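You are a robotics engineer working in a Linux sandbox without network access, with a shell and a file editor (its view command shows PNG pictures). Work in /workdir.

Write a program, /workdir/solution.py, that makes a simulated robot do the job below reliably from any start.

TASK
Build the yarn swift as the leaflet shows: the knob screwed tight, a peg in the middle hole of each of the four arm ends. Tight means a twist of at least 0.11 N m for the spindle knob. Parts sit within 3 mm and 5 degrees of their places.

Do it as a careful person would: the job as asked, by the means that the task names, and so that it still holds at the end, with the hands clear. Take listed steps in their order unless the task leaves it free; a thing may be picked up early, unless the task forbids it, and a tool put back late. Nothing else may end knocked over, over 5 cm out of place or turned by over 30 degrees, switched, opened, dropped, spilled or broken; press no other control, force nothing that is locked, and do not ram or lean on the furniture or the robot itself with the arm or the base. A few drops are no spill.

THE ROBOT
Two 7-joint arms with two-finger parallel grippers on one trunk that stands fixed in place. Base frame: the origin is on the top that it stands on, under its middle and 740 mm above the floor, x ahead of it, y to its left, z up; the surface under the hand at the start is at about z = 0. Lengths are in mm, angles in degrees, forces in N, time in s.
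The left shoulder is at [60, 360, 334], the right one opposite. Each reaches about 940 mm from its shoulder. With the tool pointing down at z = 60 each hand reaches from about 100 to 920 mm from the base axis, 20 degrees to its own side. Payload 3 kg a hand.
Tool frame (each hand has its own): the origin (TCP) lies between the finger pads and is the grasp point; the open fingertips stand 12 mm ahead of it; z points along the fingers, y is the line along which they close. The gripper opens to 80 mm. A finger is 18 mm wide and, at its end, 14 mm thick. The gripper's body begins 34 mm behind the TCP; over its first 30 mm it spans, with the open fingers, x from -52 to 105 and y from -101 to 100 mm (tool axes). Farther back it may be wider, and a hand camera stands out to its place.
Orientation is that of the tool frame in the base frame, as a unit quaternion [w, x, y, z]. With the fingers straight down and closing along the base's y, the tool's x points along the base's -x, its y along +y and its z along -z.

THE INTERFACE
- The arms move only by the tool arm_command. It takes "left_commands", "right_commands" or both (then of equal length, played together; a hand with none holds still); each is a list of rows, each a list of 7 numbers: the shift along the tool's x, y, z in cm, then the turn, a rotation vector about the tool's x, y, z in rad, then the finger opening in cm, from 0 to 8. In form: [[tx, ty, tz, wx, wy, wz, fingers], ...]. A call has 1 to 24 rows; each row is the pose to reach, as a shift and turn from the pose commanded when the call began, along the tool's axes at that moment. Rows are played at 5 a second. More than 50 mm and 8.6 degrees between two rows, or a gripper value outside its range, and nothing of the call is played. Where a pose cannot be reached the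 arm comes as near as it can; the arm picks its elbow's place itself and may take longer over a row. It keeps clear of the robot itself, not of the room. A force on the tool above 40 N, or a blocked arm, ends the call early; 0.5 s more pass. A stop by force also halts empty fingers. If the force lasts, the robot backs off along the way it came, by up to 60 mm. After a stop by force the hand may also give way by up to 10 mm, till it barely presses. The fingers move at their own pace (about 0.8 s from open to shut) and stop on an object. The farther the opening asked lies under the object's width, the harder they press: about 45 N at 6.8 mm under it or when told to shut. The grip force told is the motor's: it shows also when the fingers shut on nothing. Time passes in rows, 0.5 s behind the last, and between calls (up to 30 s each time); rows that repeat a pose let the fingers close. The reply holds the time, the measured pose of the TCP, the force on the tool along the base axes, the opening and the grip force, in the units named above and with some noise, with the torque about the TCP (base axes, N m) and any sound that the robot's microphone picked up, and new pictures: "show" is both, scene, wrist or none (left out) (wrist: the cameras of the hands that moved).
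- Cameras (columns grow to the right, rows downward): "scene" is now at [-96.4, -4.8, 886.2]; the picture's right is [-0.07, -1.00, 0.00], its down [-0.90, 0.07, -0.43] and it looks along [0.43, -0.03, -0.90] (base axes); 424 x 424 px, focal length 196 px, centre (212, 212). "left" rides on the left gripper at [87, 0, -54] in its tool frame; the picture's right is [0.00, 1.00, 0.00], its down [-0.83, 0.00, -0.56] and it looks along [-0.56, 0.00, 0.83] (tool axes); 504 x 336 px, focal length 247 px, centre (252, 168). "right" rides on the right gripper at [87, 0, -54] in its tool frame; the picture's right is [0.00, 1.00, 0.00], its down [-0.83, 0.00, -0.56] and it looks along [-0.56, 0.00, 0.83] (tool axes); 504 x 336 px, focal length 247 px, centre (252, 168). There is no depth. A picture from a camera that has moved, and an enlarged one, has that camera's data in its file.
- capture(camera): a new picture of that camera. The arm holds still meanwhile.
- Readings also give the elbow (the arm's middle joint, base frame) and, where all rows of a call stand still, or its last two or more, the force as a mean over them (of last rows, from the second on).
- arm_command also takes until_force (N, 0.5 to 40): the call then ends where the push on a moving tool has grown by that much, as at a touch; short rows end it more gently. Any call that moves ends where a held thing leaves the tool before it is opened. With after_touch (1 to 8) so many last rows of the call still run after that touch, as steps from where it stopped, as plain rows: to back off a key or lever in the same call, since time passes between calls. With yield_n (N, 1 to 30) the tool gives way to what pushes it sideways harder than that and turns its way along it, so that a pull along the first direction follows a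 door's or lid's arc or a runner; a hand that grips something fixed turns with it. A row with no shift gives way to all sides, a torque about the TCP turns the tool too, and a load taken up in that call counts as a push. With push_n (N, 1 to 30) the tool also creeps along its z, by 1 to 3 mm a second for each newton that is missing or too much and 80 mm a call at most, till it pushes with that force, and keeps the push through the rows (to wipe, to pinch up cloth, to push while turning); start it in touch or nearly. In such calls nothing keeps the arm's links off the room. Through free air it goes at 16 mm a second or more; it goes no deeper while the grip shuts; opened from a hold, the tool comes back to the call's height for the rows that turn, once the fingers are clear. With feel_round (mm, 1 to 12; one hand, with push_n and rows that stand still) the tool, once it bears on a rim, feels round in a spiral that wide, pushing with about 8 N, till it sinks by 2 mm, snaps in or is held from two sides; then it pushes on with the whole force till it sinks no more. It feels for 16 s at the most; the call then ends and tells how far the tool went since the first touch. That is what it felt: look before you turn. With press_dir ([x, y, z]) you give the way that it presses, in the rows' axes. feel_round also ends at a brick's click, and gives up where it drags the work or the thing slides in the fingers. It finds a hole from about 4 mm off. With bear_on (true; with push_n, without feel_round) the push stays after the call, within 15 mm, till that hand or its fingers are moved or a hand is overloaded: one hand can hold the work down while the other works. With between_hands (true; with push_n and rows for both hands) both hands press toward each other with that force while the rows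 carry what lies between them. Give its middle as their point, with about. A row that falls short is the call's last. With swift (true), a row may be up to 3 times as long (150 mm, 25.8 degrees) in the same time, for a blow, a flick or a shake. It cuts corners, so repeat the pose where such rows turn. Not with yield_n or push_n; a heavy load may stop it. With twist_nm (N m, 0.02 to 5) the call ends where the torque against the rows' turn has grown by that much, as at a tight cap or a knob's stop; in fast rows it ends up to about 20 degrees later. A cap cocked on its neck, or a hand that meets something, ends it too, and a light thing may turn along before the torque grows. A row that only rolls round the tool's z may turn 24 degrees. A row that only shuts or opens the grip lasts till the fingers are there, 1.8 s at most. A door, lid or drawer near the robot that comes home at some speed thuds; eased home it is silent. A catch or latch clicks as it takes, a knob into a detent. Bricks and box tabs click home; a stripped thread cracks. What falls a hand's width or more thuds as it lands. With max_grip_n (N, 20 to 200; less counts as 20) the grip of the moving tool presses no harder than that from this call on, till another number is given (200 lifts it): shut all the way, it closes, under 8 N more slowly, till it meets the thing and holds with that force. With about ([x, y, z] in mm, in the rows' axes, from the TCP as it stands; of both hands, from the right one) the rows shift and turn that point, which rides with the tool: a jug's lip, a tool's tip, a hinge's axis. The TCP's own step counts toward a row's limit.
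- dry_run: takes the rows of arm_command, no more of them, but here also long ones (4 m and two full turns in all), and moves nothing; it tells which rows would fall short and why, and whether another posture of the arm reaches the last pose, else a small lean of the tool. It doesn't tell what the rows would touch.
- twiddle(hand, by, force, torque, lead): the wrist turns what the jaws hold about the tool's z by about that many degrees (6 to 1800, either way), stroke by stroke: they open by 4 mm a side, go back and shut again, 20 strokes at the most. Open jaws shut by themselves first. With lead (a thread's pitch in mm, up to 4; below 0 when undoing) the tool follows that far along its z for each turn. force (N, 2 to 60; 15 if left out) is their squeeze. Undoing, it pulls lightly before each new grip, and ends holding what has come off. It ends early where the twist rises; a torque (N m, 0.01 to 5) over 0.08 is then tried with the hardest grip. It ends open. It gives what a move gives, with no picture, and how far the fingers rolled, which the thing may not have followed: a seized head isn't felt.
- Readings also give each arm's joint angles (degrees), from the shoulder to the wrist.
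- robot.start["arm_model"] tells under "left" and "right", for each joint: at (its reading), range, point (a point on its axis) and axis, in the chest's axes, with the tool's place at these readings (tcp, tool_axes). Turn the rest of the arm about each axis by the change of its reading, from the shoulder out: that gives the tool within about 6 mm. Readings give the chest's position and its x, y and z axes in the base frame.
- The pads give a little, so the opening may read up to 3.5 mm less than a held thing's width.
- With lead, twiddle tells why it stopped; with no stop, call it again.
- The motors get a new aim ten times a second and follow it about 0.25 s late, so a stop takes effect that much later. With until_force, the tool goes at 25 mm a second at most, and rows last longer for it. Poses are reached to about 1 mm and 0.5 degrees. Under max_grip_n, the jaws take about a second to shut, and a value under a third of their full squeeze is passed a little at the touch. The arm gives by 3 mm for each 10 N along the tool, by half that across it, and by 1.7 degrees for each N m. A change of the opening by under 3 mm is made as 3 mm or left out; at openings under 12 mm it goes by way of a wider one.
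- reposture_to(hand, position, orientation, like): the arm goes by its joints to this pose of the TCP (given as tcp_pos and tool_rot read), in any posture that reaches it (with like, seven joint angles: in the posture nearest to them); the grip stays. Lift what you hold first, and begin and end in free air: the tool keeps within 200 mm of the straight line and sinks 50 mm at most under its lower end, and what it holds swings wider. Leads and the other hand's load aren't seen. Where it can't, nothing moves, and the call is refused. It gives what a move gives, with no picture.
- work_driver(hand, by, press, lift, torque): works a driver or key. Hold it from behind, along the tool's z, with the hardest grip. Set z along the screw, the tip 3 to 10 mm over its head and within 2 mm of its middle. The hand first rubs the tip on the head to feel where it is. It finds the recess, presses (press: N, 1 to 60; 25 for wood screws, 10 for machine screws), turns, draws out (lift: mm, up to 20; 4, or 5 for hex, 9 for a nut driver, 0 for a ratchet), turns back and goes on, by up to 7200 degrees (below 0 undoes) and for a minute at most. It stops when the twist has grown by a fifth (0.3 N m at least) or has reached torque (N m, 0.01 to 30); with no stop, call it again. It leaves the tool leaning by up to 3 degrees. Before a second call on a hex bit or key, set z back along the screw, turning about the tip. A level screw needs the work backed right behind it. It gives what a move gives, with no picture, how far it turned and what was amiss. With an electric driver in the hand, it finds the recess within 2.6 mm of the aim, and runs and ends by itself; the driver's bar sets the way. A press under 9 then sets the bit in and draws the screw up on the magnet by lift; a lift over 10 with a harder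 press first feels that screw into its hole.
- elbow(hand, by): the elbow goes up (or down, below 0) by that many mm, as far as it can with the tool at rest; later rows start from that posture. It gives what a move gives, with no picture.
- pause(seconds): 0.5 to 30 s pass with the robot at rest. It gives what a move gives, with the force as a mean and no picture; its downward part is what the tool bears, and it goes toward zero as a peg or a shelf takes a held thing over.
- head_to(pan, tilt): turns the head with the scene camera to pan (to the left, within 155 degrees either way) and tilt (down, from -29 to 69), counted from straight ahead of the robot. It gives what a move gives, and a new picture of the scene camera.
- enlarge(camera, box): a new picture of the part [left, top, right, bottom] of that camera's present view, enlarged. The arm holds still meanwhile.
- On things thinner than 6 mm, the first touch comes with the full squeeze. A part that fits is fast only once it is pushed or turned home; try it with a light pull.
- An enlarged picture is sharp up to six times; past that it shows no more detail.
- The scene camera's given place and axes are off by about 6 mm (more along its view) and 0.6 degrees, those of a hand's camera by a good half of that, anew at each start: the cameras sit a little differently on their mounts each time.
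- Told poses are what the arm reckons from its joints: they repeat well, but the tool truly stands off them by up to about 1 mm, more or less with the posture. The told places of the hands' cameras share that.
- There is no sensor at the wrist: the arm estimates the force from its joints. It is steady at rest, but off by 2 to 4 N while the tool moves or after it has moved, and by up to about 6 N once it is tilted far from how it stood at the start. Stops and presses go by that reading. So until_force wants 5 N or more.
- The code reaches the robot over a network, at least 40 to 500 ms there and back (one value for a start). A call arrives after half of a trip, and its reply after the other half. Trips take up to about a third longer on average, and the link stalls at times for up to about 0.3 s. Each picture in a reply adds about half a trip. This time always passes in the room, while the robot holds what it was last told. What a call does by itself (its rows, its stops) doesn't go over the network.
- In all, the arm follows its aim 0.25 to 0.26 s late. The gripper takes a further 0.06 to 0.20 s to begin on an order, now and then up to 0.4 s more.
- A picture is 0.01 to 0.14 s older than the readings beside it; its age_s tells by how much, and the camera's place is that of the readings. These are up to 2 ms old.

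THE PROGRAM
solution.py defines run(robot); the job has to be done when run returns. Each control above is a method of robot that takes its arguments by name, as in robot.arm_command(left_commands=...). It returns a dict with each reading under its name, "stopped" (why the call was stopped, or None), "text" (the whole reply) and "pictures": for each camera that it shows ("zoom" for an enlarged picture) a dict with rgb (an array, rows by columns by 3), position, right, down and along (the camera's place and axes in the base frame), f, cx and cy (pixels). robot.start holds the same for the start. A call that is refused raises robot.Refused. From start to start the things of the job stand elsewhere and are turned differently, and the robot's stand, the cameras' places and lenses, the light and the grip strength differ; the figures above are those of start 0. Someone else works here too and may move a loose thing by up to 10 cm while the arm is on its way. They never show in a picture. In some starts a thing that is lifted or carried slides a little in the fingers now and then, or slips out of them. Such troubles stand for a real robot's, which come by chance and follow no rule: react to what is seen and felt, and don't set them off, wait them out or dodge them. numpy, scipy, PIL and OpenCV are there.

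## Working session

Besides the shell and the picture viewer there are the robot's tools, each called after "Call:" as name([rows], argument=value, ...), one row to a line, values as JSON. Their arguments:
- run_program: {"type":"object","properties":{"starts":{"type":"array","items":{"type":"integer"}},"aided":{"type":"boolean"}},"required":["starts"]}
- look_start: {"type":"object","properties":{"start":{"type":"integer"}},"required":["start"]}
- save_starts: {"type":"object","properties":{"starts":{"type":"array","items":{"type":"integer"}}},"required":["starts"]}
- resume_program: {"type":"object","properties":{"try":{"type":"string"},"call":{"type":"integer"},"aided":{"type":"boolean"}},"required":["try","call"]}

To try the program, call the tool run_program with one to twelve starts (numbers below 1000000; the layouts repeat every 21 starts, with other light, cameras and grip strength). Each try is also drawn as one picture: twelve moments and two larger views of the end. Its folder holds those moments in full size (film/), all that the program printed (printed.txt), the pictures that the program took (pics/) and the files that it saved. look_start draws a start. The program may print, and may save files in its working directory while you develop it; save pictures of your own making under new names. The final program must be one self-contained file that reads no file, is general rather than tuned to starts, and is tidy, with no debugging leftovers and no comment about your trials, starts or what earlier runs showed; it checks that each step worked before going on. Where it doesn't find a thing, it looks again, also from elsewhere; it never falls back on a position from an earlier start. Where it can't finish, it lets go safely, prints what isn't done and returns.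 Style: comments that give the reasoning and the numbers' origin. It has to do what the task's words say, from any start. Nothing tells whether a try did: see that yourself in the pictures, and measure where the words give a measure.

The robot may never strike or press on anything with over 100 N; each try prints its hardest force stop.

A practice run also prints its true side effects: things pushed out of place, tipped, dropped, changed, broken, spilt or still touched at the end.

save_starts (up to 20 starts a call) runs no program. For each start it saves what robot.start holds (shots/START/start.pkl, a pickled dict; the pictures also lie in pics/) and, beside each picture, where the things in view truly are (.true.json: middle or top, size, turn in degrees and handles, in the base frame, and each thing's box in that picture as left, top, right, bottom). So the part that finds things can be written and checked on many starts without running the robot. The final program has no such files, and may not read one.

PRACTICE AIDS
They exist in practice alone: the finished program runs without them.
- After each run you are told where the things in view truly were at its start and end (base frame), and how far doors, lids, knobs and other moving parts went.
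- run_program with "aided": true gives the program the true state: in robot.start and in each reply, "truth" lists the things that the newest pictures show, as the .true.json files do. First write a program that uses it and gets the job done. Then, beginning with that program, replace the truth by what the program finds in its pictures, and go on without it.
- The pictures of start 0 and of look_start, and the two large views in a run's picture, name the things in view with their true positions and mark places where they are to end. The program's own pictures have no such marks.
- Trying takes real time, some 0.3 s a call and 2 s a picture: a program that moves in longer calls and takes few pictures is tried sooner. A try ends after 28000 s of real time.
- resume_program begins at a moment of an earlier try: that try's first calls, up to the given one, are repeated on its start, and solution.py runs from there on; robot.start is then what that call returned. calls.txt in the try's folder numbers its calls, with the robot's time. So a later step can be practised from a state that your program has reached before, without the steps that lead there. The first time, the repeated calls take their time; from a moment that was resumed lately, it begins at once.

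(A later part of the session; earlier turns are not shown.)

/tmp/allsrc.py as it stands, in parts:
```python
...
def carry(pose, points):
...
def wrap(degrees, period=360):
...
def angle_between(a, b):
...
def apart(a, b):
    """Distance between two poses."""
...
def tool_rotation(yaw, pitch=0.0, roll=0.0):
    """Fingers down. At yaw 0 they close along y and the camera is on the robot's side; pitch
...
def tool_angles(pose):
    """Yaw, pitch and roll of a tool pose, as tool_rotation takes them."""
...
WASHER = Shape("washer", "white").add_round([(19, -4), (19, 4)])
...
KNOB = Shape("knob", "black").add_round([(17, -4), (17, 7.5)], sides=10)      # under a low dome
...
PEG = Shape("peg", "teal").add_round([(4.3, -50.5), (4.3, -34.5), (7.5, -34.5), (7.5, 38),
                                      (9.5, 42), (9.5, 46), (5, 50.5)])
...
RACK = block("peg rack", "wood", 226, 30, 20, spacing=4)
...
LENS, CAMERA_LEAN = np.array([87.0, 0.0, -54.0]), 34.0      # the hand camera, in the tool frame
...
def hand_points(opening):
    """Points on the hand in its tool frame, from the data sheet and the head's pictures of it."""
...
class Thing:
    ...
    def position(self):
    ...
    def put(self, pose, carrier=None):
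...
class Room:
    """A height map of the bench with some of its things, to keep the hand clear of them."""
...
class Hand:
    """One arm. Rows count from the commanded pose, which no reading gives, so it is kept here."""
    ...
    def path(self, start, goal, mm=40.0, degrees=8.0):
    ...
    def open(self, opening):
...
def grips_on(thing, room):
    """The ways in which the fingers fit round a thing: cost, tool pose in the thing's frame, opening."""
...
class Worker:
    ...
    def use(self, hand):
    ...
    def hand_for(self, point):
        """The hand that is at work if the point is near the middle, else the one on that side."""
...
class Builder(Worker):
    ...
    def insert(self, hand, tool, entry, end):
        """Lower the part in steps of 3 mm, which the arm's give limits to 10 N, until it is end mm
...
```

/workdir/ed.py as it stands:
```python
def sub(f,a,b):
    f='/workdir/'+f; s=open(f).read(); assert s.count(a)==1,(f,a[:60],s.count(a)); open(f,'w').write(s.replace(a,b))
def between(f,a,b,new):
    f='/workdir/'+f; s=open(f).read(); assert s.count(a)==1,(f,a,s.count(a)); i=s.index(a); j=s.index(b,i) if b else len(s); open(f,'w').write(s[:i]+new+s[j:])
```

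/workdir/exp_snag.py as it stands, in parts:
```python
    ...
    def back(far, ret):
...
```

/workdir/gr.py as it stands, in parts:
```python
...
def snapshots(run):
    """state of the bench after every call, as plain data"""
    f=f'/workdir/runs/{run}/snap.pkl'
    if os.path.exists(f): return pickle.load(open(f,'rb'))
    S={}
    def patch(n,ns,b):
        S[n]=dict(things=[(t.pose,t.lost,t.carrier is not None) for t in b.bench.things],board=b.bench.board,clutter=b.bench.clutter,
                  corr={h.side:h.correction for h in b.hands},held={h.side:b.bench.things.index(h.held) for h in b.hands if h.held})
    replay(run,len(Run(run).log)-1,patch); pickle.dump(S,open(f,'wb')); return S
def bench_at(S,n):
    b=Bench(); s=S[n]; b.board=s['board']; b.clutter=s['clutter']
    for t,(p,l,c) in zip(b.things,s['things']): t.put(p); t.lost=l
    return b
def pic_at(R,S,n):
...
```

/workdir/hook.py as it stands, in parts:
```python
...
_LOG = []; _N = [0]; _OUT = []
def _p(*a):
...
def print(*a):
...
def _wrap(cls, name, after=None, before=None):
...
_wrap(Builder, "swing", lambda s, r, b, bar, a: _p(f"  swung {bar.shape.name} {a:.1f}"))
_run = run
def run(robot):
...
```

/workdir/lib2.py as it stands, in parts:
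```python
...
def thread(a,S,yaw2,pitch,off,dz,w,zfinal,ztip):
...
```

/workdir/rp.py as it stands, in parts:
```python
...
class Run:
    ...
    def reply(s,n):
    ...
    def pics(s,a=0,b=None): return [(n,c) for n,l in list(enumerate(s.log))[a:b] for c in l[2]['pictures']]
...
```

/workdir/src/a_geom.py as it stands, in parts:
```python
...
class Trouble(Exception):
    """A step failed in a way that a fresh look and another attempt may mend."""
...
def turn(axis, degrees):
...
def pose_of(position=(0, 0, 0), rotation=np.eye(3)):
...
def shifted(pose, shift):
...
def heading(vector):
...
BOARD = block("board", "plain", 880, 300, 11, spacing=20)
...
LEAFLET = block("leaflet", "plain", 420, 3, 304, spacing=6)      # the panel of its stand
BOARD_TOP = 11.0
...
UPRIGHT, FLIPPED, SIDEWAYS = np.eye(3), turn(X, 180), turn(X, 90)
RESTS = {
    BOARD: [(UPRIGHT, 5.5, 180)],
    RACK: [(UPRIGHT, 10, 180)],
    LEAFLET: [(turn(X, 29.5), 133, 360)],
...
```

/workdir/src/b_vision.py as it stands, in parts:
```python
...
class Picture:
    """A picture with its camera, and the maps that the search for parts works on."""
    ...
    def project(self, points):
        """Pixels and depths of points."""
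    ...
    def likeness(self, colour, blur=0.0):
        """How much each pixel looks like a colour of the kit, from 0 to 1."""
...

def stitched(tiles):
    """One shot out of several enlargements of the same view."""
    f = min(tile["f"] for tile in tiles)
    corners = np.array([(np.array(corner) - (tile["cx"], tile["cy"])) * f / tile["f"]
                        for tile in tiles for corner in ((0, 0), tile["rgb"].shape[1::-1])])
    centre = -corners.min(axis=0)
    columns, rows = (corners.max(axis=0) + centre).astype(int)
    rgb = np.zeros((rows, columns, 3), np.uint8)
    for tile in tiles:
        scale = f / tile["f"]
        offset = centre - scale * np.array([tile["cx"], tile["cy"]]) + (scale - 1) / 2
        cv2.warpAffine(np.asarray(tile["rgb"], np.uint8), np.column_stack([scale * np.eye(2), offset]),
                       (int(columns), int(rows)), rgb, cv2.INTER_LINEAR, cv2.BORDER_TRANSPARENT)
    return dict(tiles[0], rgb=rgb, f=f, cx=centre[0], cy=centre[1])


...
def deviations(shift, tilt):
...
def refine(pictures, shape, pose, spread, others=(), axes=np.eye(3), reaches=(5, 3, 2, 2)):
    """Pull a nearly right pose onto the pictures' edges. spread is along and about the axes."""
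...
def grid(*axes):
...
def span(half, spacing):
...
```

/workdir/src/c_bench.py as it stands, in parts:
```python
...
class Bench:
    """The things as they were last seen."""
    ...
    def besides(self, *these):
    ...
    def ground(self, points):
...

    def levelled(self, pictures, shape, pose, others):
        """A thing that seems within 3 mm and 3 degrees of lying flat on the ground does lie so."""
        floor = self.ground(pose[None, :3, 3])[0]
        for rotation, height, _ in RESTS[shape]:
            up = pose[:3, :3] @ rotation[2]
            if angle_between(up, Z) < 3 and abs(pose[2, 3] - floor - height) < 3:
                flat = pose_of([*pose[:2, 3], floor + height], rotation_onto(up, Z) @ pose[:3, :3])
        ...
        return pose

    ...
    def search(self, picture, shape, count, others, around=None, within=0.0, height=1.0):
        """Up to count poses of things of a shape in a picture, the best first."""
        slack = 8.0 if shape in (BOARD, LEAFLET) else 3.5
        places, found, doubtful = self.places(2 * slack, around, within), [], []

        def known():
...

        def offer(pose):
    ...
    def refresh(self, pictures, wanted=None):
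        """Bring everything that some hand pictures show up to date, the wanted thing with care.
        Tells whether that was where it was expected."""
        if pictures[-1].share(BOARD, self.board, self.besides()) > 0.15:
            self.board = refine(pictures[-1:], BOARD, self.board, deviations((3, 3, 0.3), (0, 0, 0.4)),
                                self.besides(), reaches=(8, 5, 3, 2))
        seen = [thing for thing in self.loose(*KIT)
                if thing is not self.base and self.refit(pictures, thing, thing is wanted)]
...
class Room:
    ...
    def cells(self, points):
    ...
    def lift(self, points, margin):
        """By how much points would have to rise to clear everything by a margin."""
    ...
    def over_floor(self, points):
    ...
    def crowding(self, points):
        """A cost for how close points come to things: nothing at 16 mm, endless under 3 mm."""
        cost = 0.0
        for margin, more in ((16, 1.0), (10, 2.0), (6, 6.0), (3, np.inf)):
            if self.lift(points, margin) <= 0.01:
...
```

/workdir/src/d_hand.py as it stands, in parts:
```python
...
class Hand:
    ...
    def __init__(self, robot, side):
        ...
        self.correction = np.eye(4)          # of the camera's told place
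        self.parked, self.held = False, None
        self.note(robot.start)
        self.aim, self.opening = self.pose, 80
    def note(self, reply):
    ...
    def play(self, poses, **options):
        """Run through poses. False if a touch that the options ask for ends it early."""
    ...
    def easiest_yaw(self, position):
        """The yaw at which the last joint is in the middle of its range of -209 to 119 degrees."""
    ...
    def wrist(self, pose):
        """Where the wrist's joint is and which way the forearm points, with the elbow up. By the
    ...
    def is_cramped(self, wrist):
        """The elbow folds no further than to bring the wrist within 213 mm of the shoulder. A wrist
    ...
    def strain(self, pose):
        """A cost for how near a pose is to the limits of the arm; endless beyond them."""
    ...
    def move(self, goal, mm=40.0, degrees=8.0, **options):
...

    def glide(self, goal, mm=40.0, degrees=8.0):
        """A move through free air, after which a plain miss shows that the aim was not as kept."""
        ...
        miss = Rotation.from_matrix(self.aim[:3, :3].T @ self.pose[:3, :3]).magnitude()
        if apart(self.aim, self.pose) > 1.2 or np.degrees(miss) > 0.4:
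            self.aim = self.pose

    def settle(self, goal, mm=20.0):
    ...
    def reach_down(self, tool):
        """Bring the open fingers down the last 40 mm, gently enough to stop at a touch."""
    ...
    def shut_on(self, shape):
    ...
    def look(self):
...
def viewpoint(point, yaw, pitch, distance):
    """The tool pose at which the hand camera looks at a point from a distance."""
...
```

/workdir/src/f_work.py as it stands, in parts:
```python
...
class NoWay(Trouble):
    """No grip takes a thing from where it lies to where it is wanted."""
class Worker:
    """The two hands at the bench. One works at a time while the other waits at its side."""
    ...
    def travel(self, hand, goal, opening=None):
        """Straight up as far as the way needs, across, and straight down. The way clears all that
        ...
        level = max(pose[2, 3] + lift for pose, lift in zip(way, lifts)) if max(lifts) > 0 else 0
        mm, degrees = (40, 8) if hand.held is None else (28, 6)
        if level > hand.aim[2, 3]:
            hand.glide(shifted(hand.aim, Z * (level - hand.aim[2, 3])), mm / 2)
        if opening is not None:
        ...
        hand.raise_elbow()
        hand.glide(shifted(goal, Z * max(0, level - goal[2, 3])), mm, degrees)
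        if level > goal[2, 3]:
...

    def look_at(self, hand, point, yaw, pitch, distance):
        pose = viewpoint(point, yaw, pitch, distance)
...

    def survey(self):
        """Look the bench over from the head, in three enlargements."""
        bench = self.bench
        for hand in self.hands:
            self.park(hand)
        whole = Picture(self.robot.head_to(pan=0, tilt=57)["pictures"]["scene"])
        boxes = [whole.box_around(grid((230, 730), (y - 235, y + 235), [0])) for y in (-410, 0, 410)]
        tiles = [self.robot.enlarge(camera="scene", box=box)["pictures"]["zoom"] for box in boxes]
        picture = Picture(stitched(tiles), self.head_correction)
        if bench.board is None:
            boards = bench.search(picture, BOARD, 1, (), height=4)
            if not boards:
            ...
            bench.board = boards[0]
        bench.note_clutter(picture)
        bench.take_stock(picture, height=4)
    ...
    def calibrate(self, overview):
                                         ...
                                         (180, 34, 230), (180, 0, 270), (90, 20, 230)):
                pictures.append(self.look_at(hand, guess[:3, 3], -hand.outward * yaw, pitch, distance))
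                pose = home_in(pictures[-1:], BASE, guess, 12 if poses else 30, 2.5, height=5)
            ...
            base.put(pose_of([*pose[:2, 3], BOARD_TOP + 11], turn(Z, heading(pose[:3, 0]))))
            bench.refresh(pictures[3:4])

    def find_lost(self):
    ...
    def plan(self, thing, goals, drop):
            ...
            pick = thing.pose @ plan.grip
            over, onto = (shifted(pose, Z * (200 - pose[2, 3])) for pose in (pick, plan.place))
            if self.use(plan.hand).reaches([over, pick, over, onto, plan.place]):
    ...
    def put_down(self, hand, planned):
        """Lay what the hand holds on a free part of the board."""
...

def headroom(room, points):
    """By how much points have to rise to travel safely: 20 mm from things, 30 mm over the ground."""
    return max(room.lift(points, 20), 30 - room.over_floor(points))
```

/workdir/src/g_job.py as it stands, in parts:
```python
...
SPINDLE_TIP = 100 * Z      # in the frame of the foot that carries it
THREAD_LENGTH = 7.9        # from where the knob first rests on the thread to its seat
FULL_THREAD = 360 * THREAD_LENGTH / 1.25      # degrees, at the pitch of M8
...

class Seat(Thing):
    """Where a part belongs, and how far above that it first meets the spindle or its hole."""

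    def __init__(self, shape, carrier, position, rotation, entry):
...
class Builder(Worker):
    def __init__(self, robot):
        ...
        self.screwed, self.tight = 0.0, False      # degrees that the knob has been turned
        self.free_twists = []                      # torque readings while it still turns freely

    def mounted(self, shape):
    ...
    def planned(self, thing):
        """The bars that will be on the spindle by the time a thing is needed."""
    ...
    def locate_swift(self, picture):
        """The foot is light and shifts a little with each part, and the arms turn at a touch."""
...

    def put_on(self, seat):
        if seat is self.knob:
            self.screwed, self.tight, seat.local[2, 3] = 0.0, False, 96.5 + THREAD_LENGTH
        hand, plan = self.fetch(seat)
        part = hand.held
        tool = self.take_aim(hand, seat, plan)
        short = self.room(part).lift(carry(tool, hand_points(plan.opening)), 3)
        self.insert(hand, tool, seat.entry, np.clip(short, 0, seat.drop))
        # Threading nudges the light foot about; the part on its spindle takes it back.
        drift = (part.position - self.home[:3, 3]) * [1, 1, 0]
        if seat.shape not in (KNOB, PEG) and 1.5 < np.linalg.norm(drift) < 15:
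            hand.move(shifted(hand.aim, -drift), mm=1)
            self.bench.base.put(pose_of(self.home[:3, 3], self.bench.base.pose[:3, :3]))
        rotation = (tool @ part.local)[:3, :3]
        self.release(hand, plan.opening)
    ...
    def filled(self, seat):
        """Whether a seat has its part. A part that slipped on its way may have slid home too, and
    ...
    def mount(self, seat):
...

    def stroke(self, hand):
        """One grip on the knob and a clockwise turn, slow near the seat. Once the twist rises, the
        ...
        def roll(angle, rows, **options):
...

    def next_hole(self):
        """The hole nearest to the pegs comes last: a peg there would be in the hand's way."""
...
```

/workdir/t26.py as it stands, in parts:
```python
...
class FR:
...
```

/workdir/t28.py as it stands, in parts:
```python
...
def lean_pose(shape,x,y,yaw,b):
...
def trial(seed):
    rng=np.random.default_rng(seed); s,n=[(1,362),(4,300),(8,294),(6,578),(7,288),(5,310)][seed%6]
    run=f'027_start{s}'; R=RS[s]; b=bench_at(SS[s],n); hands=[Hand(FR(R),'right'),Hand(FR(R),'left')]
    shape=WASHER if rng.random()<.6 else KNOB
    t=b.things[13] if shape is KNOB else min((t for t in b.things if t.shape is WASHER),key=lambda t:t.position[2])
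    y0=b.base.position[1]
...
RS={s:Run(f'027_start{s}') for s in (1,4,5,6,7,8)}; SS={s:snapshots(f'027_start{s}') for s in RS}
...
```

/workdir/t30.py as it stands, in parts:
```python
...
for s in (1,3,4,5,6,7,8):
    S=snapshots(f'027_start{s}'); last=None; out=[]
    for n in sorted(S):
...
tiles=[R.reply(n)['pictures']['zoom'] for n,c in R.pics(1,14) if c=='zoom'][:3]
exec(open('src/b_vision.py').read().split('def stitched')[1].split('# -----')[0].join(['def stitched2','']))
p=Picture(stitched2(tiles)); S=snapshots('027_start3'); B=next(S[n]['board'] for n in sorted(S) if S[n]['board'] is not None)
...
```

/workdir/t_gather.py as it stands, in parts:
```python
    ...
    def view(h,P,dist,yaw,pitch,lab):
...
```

View /tmp/a.png

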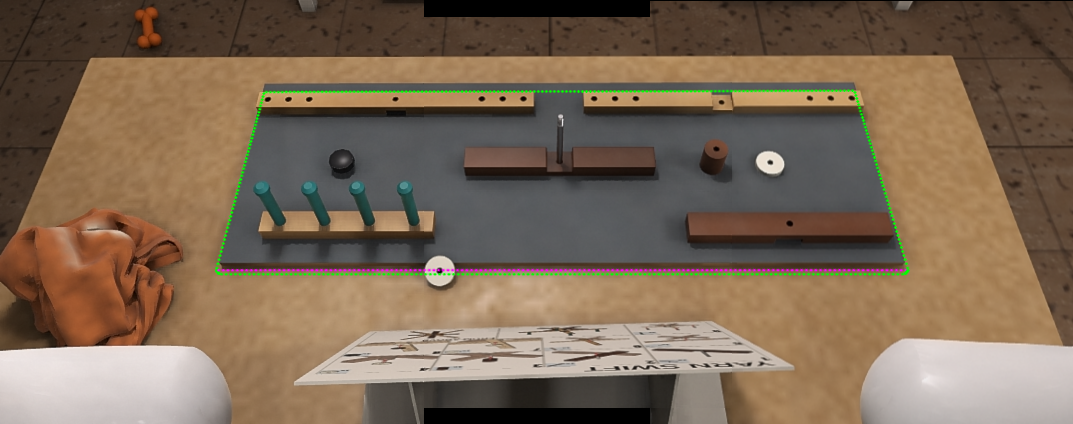

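```bash
cd /workdir && grep -n "^BOARD" src/a_geom.py && cat > /tmp/e.py <<'EOF'
import sys; sys.path.insert(0,'/workdir')
from ed import *
sub('src/c_bench.py','''    def levelled(self''','''    def find_board(self, picture):
        """The board is the grey oblong on the table. Its edges alone would mislead, since the bars
        lie along them."""
        cell, found = 3.0, []
        size = tuple(int(length / cell) | 1 for length in 2 * BOARD.skin[:, 1::-1].max(axis=0))
        for yaw in 90 + span(12, 0.75):
            spots = grid(span(720, cell), span(300, cell), [BOARD_TOP]) @ turn(Z, yaw).T + 480 * X
            grey = picture.likeness("plain")[picture.cells(picture.project(spots)[0])]
            share = cv2.blur(grey.reshape(len(span(720, cell)), -1), size).ravel()
            found.append((share.max(), pose_of(spots[share.argmax()] * [1, 1, 0.5], turn(Z, yaw))))
        share, pose = max(found, key=first)
        if share < 0.5:
            raise Trouble("the board is not to be seen")
        self.board = pose

    def refit_board(self, pictures, shift, yaw):
        pictures = [picture for picture in pictures if picture.share(BOARD, self.board, self.besides()) > 0.1]
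        if pictures:
            self.board = refine(pictures, BOARD, self.board, deviations((shift, shift, 0), (0, 0, yaw)),
                                self.besides(), reaches=(8, 5, 3, 2))

    def levelled(self''')
between('src/c_bench.py','''        if pictures[-1].share(BOARD''','''        seen = [''','''        self.refit_board(pictures, 1.0, 0.05)
''')
between('src/f_work.py','''            boards = bench.search''','''        bench.note_clutter''','''            bench.find_board(picture)
''')
sub('src/f_work.py','''            bench.refresh(pictures[3:4])
''','''            bench.refit_board(pictures, 4.0, 0.6)
            bench.refresh(pictures[3:4])
''')
sub('src/c_bench.py','''slack = 8.0 if shape in (BOARD, LEAFLET) else 3.5''','''slack = 8.0 if shape is LEAFLET else 3.5''')
sub('src/a_geom.py','''    BOARD: [(UPRIGHT, 5.5, 180)],
''','')
EOF
python3 /tmp/e.py; cat > t31.py <<'EOF'
from gr import *
exec(open('src/b_vision.py').read().split('def stitched')[1].split('# -----')[0].join(['def stitched2','']))
for s in (1,3,4,5,6,7,8):
    R=Run(f'027_start{s}'); S=snapshots(f'027_start{s}')
    tiles=[R.reply(n)['pictures']['zoom'] for n,c in R.pics(1,14) if c=='zoom'][:3]
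    p=Picture(stitched2(tiles)); b=Bench(); t0=time.time(); b.find_board(p); dt=time.time()-t0
    hp=[(n,c) for n,c in R.pics(9,60) if c!='zoom'][:14]; n7=hp[6][0]
    rough=S[9]['things'][1][0][:3,3]; fine=S[n7]['things'][1][0][:3,3]
    B=shifted(b.board,(fine-rough)*[1,1,0]); out=f'{s} {dt:.1f}s head {B[:2,3]} {heading(B[:3,0]):.2f}'
    b=bench_at(S,hp[-1][0]); b.board=B
    for part in (hp[:7],hp[7:]):
        ps=[]
        for n,c in part:
            q=pic_at(R,S,n); q.camera=q.told@S[hp[-1][0]]['corr'][c]; ps.append(q)
        b.refit_board(ps,4,.6); out+=f' | {b.board[:2,3]} {heading(b.board[:3,0]):.2f}'
    print(out)
EOF
python3 t31.py
```

```text
250:BOARD = block("board", "plain", 880, 300, 11, spacing=20)
253:BOARD_TOP = 11.0
1 0.2s head [  82.66 -503.46] 78.00 | [  77.71 -501.88] 77.93 | [  77.47 -505.32] 78.82
3 0.2s head [  63.89 -482.71] 78.00 | [  57.58 -483.05] 78.28 | [  56.72 -485.75] 78.60
4 0.2s head [  57.64 -498.75] 78.00 | [  54.37 -495.2 ] 77.67 | [  54.7  -492.51] 77.91
5 0.2s head [  74.41 -521.09] 78.00 | [  74.41 -521.09] 78.00 | [  70.12 -514.61] 77.38
6 0.2s head [  72.95 -476.45] 78.00 | [  72.06 -478.35] 78.49 | [  70.68 -483.12] 78.96
7 0.3s head [  59.13 -457.41] 78.00 | [  59.13 -457.41] 78.00 | [  59.13 -457.41] 78.00
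8 0.2s head [  60.11 -518.82] 78.00 | [  60.11 -518.82] 78.00 | [  60.11 -518.82] 78.00
```

```bash
cd /workdir && cat > /tmp/e.py <<'EOF'
import sys; sys.path.insert(0,'/workdir')
from ed import *
between('src/c_bench.py','''        cell, found = 3.0''','''        share, pose = max''','''        cell, found = 3.0, []
        size = tuple(int(length / cell) | 1 for length in 2 * BOARD.skin[:, 1::-1].max(axis=0))
        for yaw in 90 + span(12, 0.75):
            spots = grid(span(720, cell), span(240, cell), [BOARD_TOP]) @ turn(Z, yaw).T + 500 * X
            cells = picture.cells(picture.project(spots)[0])
            grey = (picture.likeness("plain")[cells] * picture.open[cells]).reshape(len(span(720, cell)), -1)
            share = cv2.blur(grey, size, borderType=cv2.BORDER_CONSTANT).ravel()
            found.append((share.max(), pose_of(spots[share.argmax()] * [1, 1, 0.5], turn(Z, yaw))))
''')
EOF
python3 /tmp/e.py; python3 t31.py
```

```text
1 0.2s head [514.62 -68.29] 90.00 | [515.14 -68.29] 89.72 | [514.75 -68.29] 89.99
3 0.2s head [516.22 -17.47] 90.00 | [514.86 -17.47] 89.97 | [514.11 -15.15] 90.01
4 0.2s head [514.84 -18.71] 90.00 | [514.63 -18.71] 89.82 | [514.99 -23.73] 89.92
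5 0.2s head [513.26 -20.27] 90.75 | [515.14 -20.27] 90.04 | [515.11 -20.27] 89.95
6 0.2s head [515.03 -23.09] 90.00 | [514.97 -23.09] 89.82 | [514.46 -23.08] 89.84
7 0.2s head [515.03 -24.29] 90.00 | [515.76 -23.92] 89.80 | [515.59 -23.92] 89.84
8 0.2s head [515.67  30.29] 90.75 | [514.77  30.29] 90.07 | [514.82  30.29] 90.09
```

```bash
cd /workdir && python3 - <<'EOF'
from ed import *
sub('gr.py',"b=Bench(); s=S[n]; b.board=s['board'];","b=Bench(); s=S[n]; b.board=pose_of((515,min((-70,-20,30),key=lambda y:abs(y-s['things'][1][0][1,3])),5.5),turn(Z,90));")
sub('t28.py',"s,n=[(1,362),(4,300),(8,294),(6,578),(7,288),(5,310)][seed%6]","s,n=(1,4,8,6,7,5)[seed%6],50")
sub('t28.py',"key=lambda t:t.position[2])","key=lambda t:t.position[0])")
EOF
time OMP_NUM_THREADS=1 python3 t28.py 200
```

```text
1 19 [(9.5, 'right', [29.0, -13.0, 8.0]), (11.3, 'right', [-8.0, -15.0, -2.0]), (11.6, 'right', [29.0, -13.0, 8.0])]
3 38 [(7.5, 'right', [1.0, 3.0, -0.0]), (8.3, 'right', [-179.0, 29.0, 0.0]), (8.9, 'right', [29.0, 5.0, 10.0])]
6 307 [(7.3, 'left', [-60.0, 32.0, 0.0]), (8.1, 'left', [-45.0, 32.0, 0.0]), (8.5, 'left', [-60.0, 40.0, 0.0])]
8 36 [(12.9, 'left', [-48.0, 11.0, 3.0]), (16.6, 'left', [-48.0, 11.0, 3.0]), (16.8, 'left', [-48.0, 19.0, 4.0])]
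Counter({'direct': 197, 'NONE': 3}) mean time 0.49400000000000005 cost [ 4.15 10.72 20.1 ]
177 6 washer 357 211 27 NONE
33 6 washer 360 214 32 NONE
153 6 knob 353 239 14 NONE
real	1m2.503s
user	1m55.714s
sys	0m1.630s
```

```bash
cd /workdir && cat > t32.py <<'EOF'
from t28 import *
for x,y,shape in ((357,211,WASHER),(360,214,WASHER),(353,239,KNOB)):
    R=RS[6]; b=bench_at(SS[6],50); hands=[Hand(FR(R),'right'),Hand(FR(R),'left')]
    t=b.things[13] if shape is KNOB else min((t for t in b.things if t.shape is WASHER),key=lambda t:t.position[0])
    t.put(lean_pose(shape,x,y-20,10,b))
    if x==357: print([(o.shape.name,o.position.round().tolist(),round(angle_between(o.pose[:3,2],Z))) for o in b.besides(t) if o.shape in (PEG,RACK,LEAFLET)])
    print([ (o.shape.name,len(list(grips_on(t,Room(b,b.besides(t,o)))))) for o in b.besides(t) if o.shape in (PEG,RACK,LEAFLET)])
    for m in (2,0.01):
        room=Room(b,b.besides(t)); L=room.lift; room.lift=lambda p,mm:L(p,m if mm==3 else mm); print(m,len(list(grips_on(t,room))))
EOF
python3 t32.py
```

```text
[('leaflet', [211.0, 2.0, 135.0], 30), ('peg', [416.0, 230.0, 65.0], 1), ('peg', [416.0, 288.0, 65.0], 1), ('peg', [417.0, 346.0, 65.0], 0), ('peg', [416.0, 172.0, 64.0], 1), ('peg rack', [418.0, 260.0, 18.0], 1)]
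[('leaflet', 72), ('peg', 27), ('peg', 0), ('peg', 0), ('peg', 20), ('peg rack', 0)]
2 3
0.01 6
[('leaflet', 62), ('peg', 22), ('peg', 0), ('peg', 0), ('peg', 19), ('peg rack', 0)]
2 1
0.01 1
[('leaflet', 50), ('peg', 23), ('peg', 10), ('peg', 1), ('peg', 9), ('peg rack', 1)]
2 6
0.01 6
```

```bash
cd /workdir && cat > /tmp/e.py <<'EOF'
import sys; sys.path.insert(0,'/workdir')
from ed import *
sub('src/c_bench.py','''endless under 3 mm."""''','''endless under 2 mm."""''')
sub('src/c_bench.py','''(6, 6.0), (3, np.inf))''','''(6, 6.0), (4, 10.0), (2, np.inf))''')
sub('src/f_work.py','''        mm, degrees = (40, 8) if hand.held is None else (28, 6)
''','''        while level < 400 and any(hand.is_cramped(hand.wrist(raised(pose, level))[0]) for pose in way):
            level = max(level, 160) + 40      # near the shoulder, the way leads over it
        mm, degrees = (40, 8) if hand.held is None else (28, 6)
''')
sub('src/f_work.py','''            hand.glide(shifted(hand.aim, Z * (level - hand.aim[2, 3])), mm / 2)''','''            hand.glide(raised(hand.aim, level), mm / 2)''')
sub('src/f_work.py','''        hand.glide(shifted(goal, Z * max(0, level - goal[2, 3])), mm, degrees)''','''        hand.glide(raised(goal, level), mm, degrees)''')
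between('src/f_work.py','''    def look_at(self''','''    def survey(self''','''    def look_from(self, hand, pose):
        self.travel(hand, cleared(self.room(), pose), 80)
        return hand.look()

    def views(self, hand, point, pitches, distance, yaws=range(0, 360, 30)):
        """Pictures of a point at several pitches, from the side where the hand has most ease.
        Near its shoulder it may have to keep farther off, or to lean outward for a slanting view."""
        room, ways = self.room(), []
        for yaw, farther, outward in itertools.product(yaws, (0, 80), (False, True)):
            poses = [viewpoint(point, yaw, 58 if outward and pitch < 20 else pitch, distance + farther)
                     for pitch in pitches]
            cost = sum(hand.strain(cleared(room, pose)) + apart(cleared(room, pose), pose) / 10 for pose in poses)
            ways.append((cost + farther / 10 + 8 * outward, poses))
        cost, poses = min(ways, key=first)
        if cost == np.inf:
            raise NoWay("there is no place to look from")
        return [self.look_from(hand, pose) for pose in poses]

''')
sub('src/f_work.py','''pictures.append(self.look_at(hand, guess[:3, 3], -hand.outward * yaw, pitch, distance))''','''pictures.append(self.look_from(hand, viewpoint(guess[:3, 3], -hand.outward * yaw, pitch, distance)))''')
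sub('src/f_work.py','''shifted(pose, Z * (200 - pose[2, 3])) for pose''','''raised(pose, 260) for pose''')
between('src/f_work.py','''def headroom(room''',None,'''def headroom(room, points):
    """By how much points have to rise to travel safely: 20 mm from things, 30 mm over the ground."""
    return max(0, room.lift(points, 20), 30 - room.over_floor(points))


def cleared(room, pose):
    return shifted(pose, Z * headroom(room, carry(pose, hand_points(80))))


def raised(pose, level):
    return shifted(pose, Z * max(0, level - pose[2, 3]))
''')
sub('src/d_hand.py','''        if apart(self.aim, self.pose) > 1.2 or np.degrees(miss) > 0.4:
            self.aim = self.pose
''','''        self.tangled = apart(self.aim, self.pose) > 15 or np.degrees(miss) > 10
        if apart(self.aim, self.pose) > 1.2 or np.degrees(miss) > 0.4:
            self.aim = self.pose
        if self.tangled:
            raise Trouble(f"the {self.side} arm has run into its limits")

    def untangle(self):
        """Rise into free air and go by the joints back to a posture like the first one."""
        self.tangled = False
        self.move(pose_of([*self.aim[:2, 3], 400], self.aim[:3, :3]))
        self.note(self.robot.reposture_to(hand=self.side, position=[500, 300 * self.outward, 400],
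                                          orientation=[0, 0, 1, 0],
                                          like=list(self.robot.start[self.side + "_joint angles"])))
        self.aim = self.pose
''')
sub('src/d_hand.py','''        self.parked, self.held = False, None
''','''        self.parked, self.tangled, self.held = False, False, None
''')
sub('src/g_job.py','''        for hand in self.hands:
            if hand.held is not None:
                self.put_down(hand, self.planned(hand.held))
            elif hand.opening == 0:
                hand.open(min(80, round(hand.width) + 12))
''','''        for hand in self.hands:
            if hand.held is None and hand.opening == 0:
                hand.open(min(80, round(hand.width) + 12))
            if hand.tangled:
                hand.untangle()
            if hand.held is not None:
                self.put_down(hand, self.planned(hand.held))
''')
EOF
python3 /tmp/e.py; grep -n "look_at" src/*.py hook.py
cat > t33.py <<'EOF'
from t28 import *
R=RS[6]; w=Worker(FR(R)); w.bench=bench_at(SS[6],50); w.look_from=lambda h,p:p
t0=time.time()
for y in range(-600,620,100):
    row=''
    for x in range(160,760,60):
        pt=np.array([x,y,5.]); h=w.hands[y>0]
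        try:
            ps=w.views(h,pt,(0,34),200); a=tool_angles(ps[0]); row+=f' {a[0]:4.0f}/{a[1]:2.0f}/{np.linalg.norm(carry(ps[0],LENS)-pt):3.0f}'
        except NoWay: row+='     NONE   '
    print(f'{y:5d}',row)
print((time.time()-t0)/130)
EOF
python3 t33.py
```

```text
 -600   -60/58/200  -60/58/200  -30/58/200   30/ 0/200   30/ 0/200   30/ 0/200   30/ 0/200   60/ 0/200   60/ 0/200   90/ 0/200
 -500   -60/58/200  -30/58/200  -30/58/200  -30/58/200   30/ 0/200   30/ 0/200   30/ 0/200   60/ 0/200   60/ 0/200   90/ 0/200
 -400      NONE       0/58/200    0/58/200    0/58/200    0/58/200   60/ 0/200   60/ 0/200   60/ 0/200   60/ 0/200   90/ 0/200
 -300    30/58/280    0/58/200   30/58/200    0/58/200    0/58/200   60/ 0/200   60/ 0/200   60/ 0/200   90/ 0/200   90/ 0/200
 -200     0/58/280    0/58/200   30/58/200  -30/58/200   90/ 0/200   90/ 0/200   60/ 0/200   90/ 0/200   90/ 0/200  120/ 0/200
 -100     0/58/280    0/58/200    0/58/200   60/ 0/200   60/ 0/200   30/ 0/200   90/ 0/200   60/ 0/200  120/ 0/200  120/ 0/200
    0     0/58/280    0/58/200    0/58/200   60/ 0/200   90/ 0/200  150/ 0/200  120/ 0/200    0/ 0/200  120/ 0/200  150/ 0/200
  100     0/58/280    0/58/200  -30/58/200  -60/ 0/200 -120/ 0/200  -90/ 0/200    0/ 0/200  -90/ 0/200 -120/ 0/200 -120/ 0/200
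  200     0/58/280    0/58/200  -30/58/200 -120/ 0/280  -60/ 0/200  -30/ 0/200  -60/ 0/200  -90/ 0/200  -90/ 0/200 -120/ 0/200
  300   -30/58/280    0/58/200  -60/58/200  -30/58/280   60/58/200  -30/ 0/200  -60/ 0/200  -60/ 0/200  -90/ 0/200  -90/ 0/200
  400      NONE      30/58/200   60/58/200   60/58/200   30/58/200   30/ 0/200  -60/ 0/200  -60/ 0/200  -60/ 0/200  -90/ 0/200
  500    60/58/200   30/58/200    0/58/200    0/58/200  -60/ 0/200  -30/ 0/200  -30/ 0/200  -60/ 0/200  -60/ 0/200  -90/ 0/200
  600    60/58/200   90/58/200   30/58/200  -30/ 0/200  -30/ 0/200  -30/ 0/200  -30/ 0/200  -60/ 0/200  -60/ 0/200  -90/ 0/200
0.10828854487492488
```

```bash
cd /workdir && cat > t34.py <<'EOF'
from gr import *
for run in ['026_start0','026_start2']+[f'027_start{s}' for s in (4,5,7,8,9)]:
    R=Run(run); A=[];B=[];C=[];st=[]
    for n,(name,k,r) in enumerate(R.log):
        if 'twist_nm' in k:
            h='left' if 'left_commands' in k else 'right'
            A.append(R.log[n-1][2][h+'_torque'][2]); C.append(R.log[n-2][2][h+'_torque'][2]); F=R.log[n-1][2][h+'_contact_force'][2]
            if not r['stopped']: B.append(r[h+'_torque'][2])
            else: st.append(r[h+'_torque'][2])
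    print(run,h,f'shut {np.mean(C):.2f}±{np.std(C):.2f} before {np.mean(A):.2f}±{np.std(A):.2f} after {np.mean(B):.2f}±{np.std(B):.2f} n={len(B)}/{len(A)} F {F}',st[-1])
print([R.log[n][2]['text'][-200:] for n,(name,k,r) in enumerate(R.log) if 'twist_nm' in k and r['stopped']][-2:])
EOF
python3 t34.py
```

```text
026_start0 left shut 0.06±0.06 before 0.09±0.06 after 0.07±0.05 n=18/19 F 17.4 0.12
026_start2 left shut -0.20±0.05 before -0.20±0.05 after -0.17±0.06 n=18/19 F 19.9 -0.22
027_start4 left shut 0.13±0.11 before 0.13±0.10 after 0.09±0.08 n=12/15 F 16.8 0.16
027_start5 left shut 0.11±0.12 before 0.11±0.11 after 0.17±0.08 n=14/24 F 17.2 0.19
027_start7 left shut -0.05±0.10 before -0.03±0.07 after -0.08±0.09 n=12/15 F 18.1 0.05
027_start8 left shut 0.01±0.10 before 0.02±0.11 after 0.06±0.09 n=15/26 F 16.3 -0.06
027_start9 left shut 0.08±0.05 before 0.07±0.05 after 0.08±0.05 n=17/21 F 16.2 0.05
['hest axes: [[1.0, 0.0, 0.0], [0.0, 1.0, 0.0], [0.0, 0.0, 1.0]]\nhead pan, tilt: [0.0, 57.0]\nstopped in row 4 (left hand): the torque grew by the amount asked; the commanded pose is now the measured one', 'est axes: [[1.0, 0.0, 0.0], [0.0, 1.0, 0.0], [0.0, 0.0, 1.0]]\nhead pan, tilt: [0.0, 57.0]\nstopped in row 17 (left hand): the torque grew by the amount asked; the commanded pose is now the measured one']
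```

```bash
cd /workdir && cat > /tmp/e.py <<'EOF'
import sys; sys.path.insert(0,'/workdir')
from ed import *
between('src/g_job.py','THREAD_LENGTH = 7.9','''

class Seat''','''THREAD_LENGTH = 7.5        # from where the knob first rests on the thread to its seat
FULL_THREAD = 360 * THREAD_LENGTH / 1.25      # degrees, at the pitch of M8
TIGHT = 0.14               # N m: the 0.11 asked for, and the doubt about the reading's zero
''')
sub('src/g_job.py','''        self.free_twists = []                      # torque readings while it still turns freely
''','')
between('src/g_job.py','    def stroke(self','    def next_hole','''    def holds_fast(self, hand, zero):
        """Turn on in small steps to learn whether the knob is tight. One reading of the twist can be
        0.1 N m off, so the camera has to confirm it: only a tight knob takes the foot along."""
        def foot_yaw():
            self.locate_swift(hand.look())
            return heading(self.bench.base.pose[:3, 0])

        before, twists = foot_yaw(), []
        while len(twists) < 2 or len(twists) < 6 and np.mean(twists) > TIGHT / 3:
            hand.roll(2.5, 2)
            twists.append(hand.torque[2] - zero)
            if wrap(before - foot_yaw()) > 1.2 and np.mean(twists[-3:]) > TIGHT:
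                print(f"The knob holds against {np.mean(twists[-3:]):.2f} N m.")
                return True
        return False

    def stroke(self, hand, zeros):
        """One grip on the knob and a clockwise turn, slow near the seat. zeros gathers the torque
        readings without a twist."""
        def bear_down():
            # The swift would spin along at 0.1 N m; 8 mm of the arm's give are 17 N, good for 0.3.
            hand.move(shifted(hand.aim, -8 * Z), mm=3)

        hand.shut_on(KNOB)
        if self.screwed > 720:
            self.steer_home(hand)
        start = tool_angles(hand.pose)[0]
        bear_down()
        zeros.append(hand.torque[2])
        angle, rows, twist = (144, 12, 0.3) if self.screwed < FULL_THREAD - 250 else (72, 20, 0.2)
        if not hand.roll(angle, rows, twist_nm=twist):
            bear_down()      # the stop has taken the push off
            self.tight = self.holds_fast(hand, np.mean(zeros))
        self.screwed += wrap(start - tool_angles(hand.pose)[0])
        hand.move(shifted(hand.aim, Z * (hand.pose[2, 3] - hand.aim[2, 3])))
        hand.open(46)
        left = 0 if self.tight else max(0, 1 - self.screwed / FULL_THREAD)
        self.knob.local[2, 3] = 96.5 + THREAD_LENGTH * left
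        self.knob.part.put(pose_of(self.knob.position, turn(Z, tool_angles(hand.pose)[0])), self.knob)

    def tighten(self):
        """Screw the knob down, stroke by stroke."""
        def ready():
            # The pads come onto flats of the ten-sided head, at a height that suits the whole thread.
            flat, axis = heading(self.knob.part.pose[:3, 0]), self.bench.base.position
            yaw = flat + 36 * round((hand.easiest_yaw(axis) + 72 - flat) / 36)
            return pose_of(axis + 105.5 * Z, tool_rotation(yaw))

        self.mount(self.knob)
        hand, zeros = self.use(self.hand_for(self.knob.position)), []
        self.travel(hand, shifted(ready(), 45 * Z), 46)
        hand.reach_down(ready())
        while not self.tight and self.screwed < FULL_THREAD + 1080:
            hand.glide(ready())
            self.stroke(hand, zeros)
            self.locate_swift(hand.look())
        if not (self.tight and self.filled(self.knob)):
            self.screwed, self.tight = self.screwed - 360, False
            raise Trouble("the knob does not come tight")

''')
sub('src/g_job.py','''        # Threading nudges the light foot about; the part on its spindle takes it back.
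        drift = (part.position - self.home[:3, 3]) * [1, 1, 0]
        if seat.shape not in (KNOB, PEG) and 1.5 < np.linalg.norm(drift) < 15:
            hand.move(shifted(hand.aim, -drift), mm=1)
            self.bench.base.put(pose_of(self.home[:3, 3], self.bench.base.pose[:3, :3]))
''','''        if seat.shape not in (KNOB, PEG):
            base.put(pose_of([*part.position[:2], base.position[2]], base.pose[:3, :3]))
            self.steer_home(hand)
''')
sub('src/g_job.py','''        part = hand.held
        tool = self.take_aim''','''        part, base = hand.held, self.bench.base
        tool = self.take_aim''')
sub('src/g_job.py','''    def put_on(self, seat):
''','''    def steer_home(self, hand):
        """The work nudges the light foot about; a part that is held on its spindle takes it back."""
        base = self.bench.base
        way = self.home[:3, 3] - base.position
        if 1.5 < np.linalg.norm(way) < 15:
            hand.move(shifted(hand.aim, way), mm=1)
            base.put(shifted(base.pose, way))

    def put_on(self, seat):
''')
sub('src/d_hand.py','''    def glide(self''','''    def roll(self, angle, rows, **options):
        turns = np.linspace(0, angle, rows + 1)[1:]
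        return self.play([self.aim @ pose_of(rotation=turn(Z, part)) for part in turns], **options)

    def glide(self''')
sub('hook.py','''_run = run''','''def _hf(s, r, b, h, zero):
    _p(f"  holds {r} at {s.screwed:.0f}", [round(l[2][h.side + "_torque"][2] - float(zero), 2) for l in _LOG[b + 1:] if len(l[1].get(h.side + "_commands", [])) == 2])
_wrap(Builder, "holds_fast", _hf, lambda s, *a: _N[0])
_run = run''')
EOF
python3 /tmp/e.py; ./build.sh
```

```text
2044 solution.py
```

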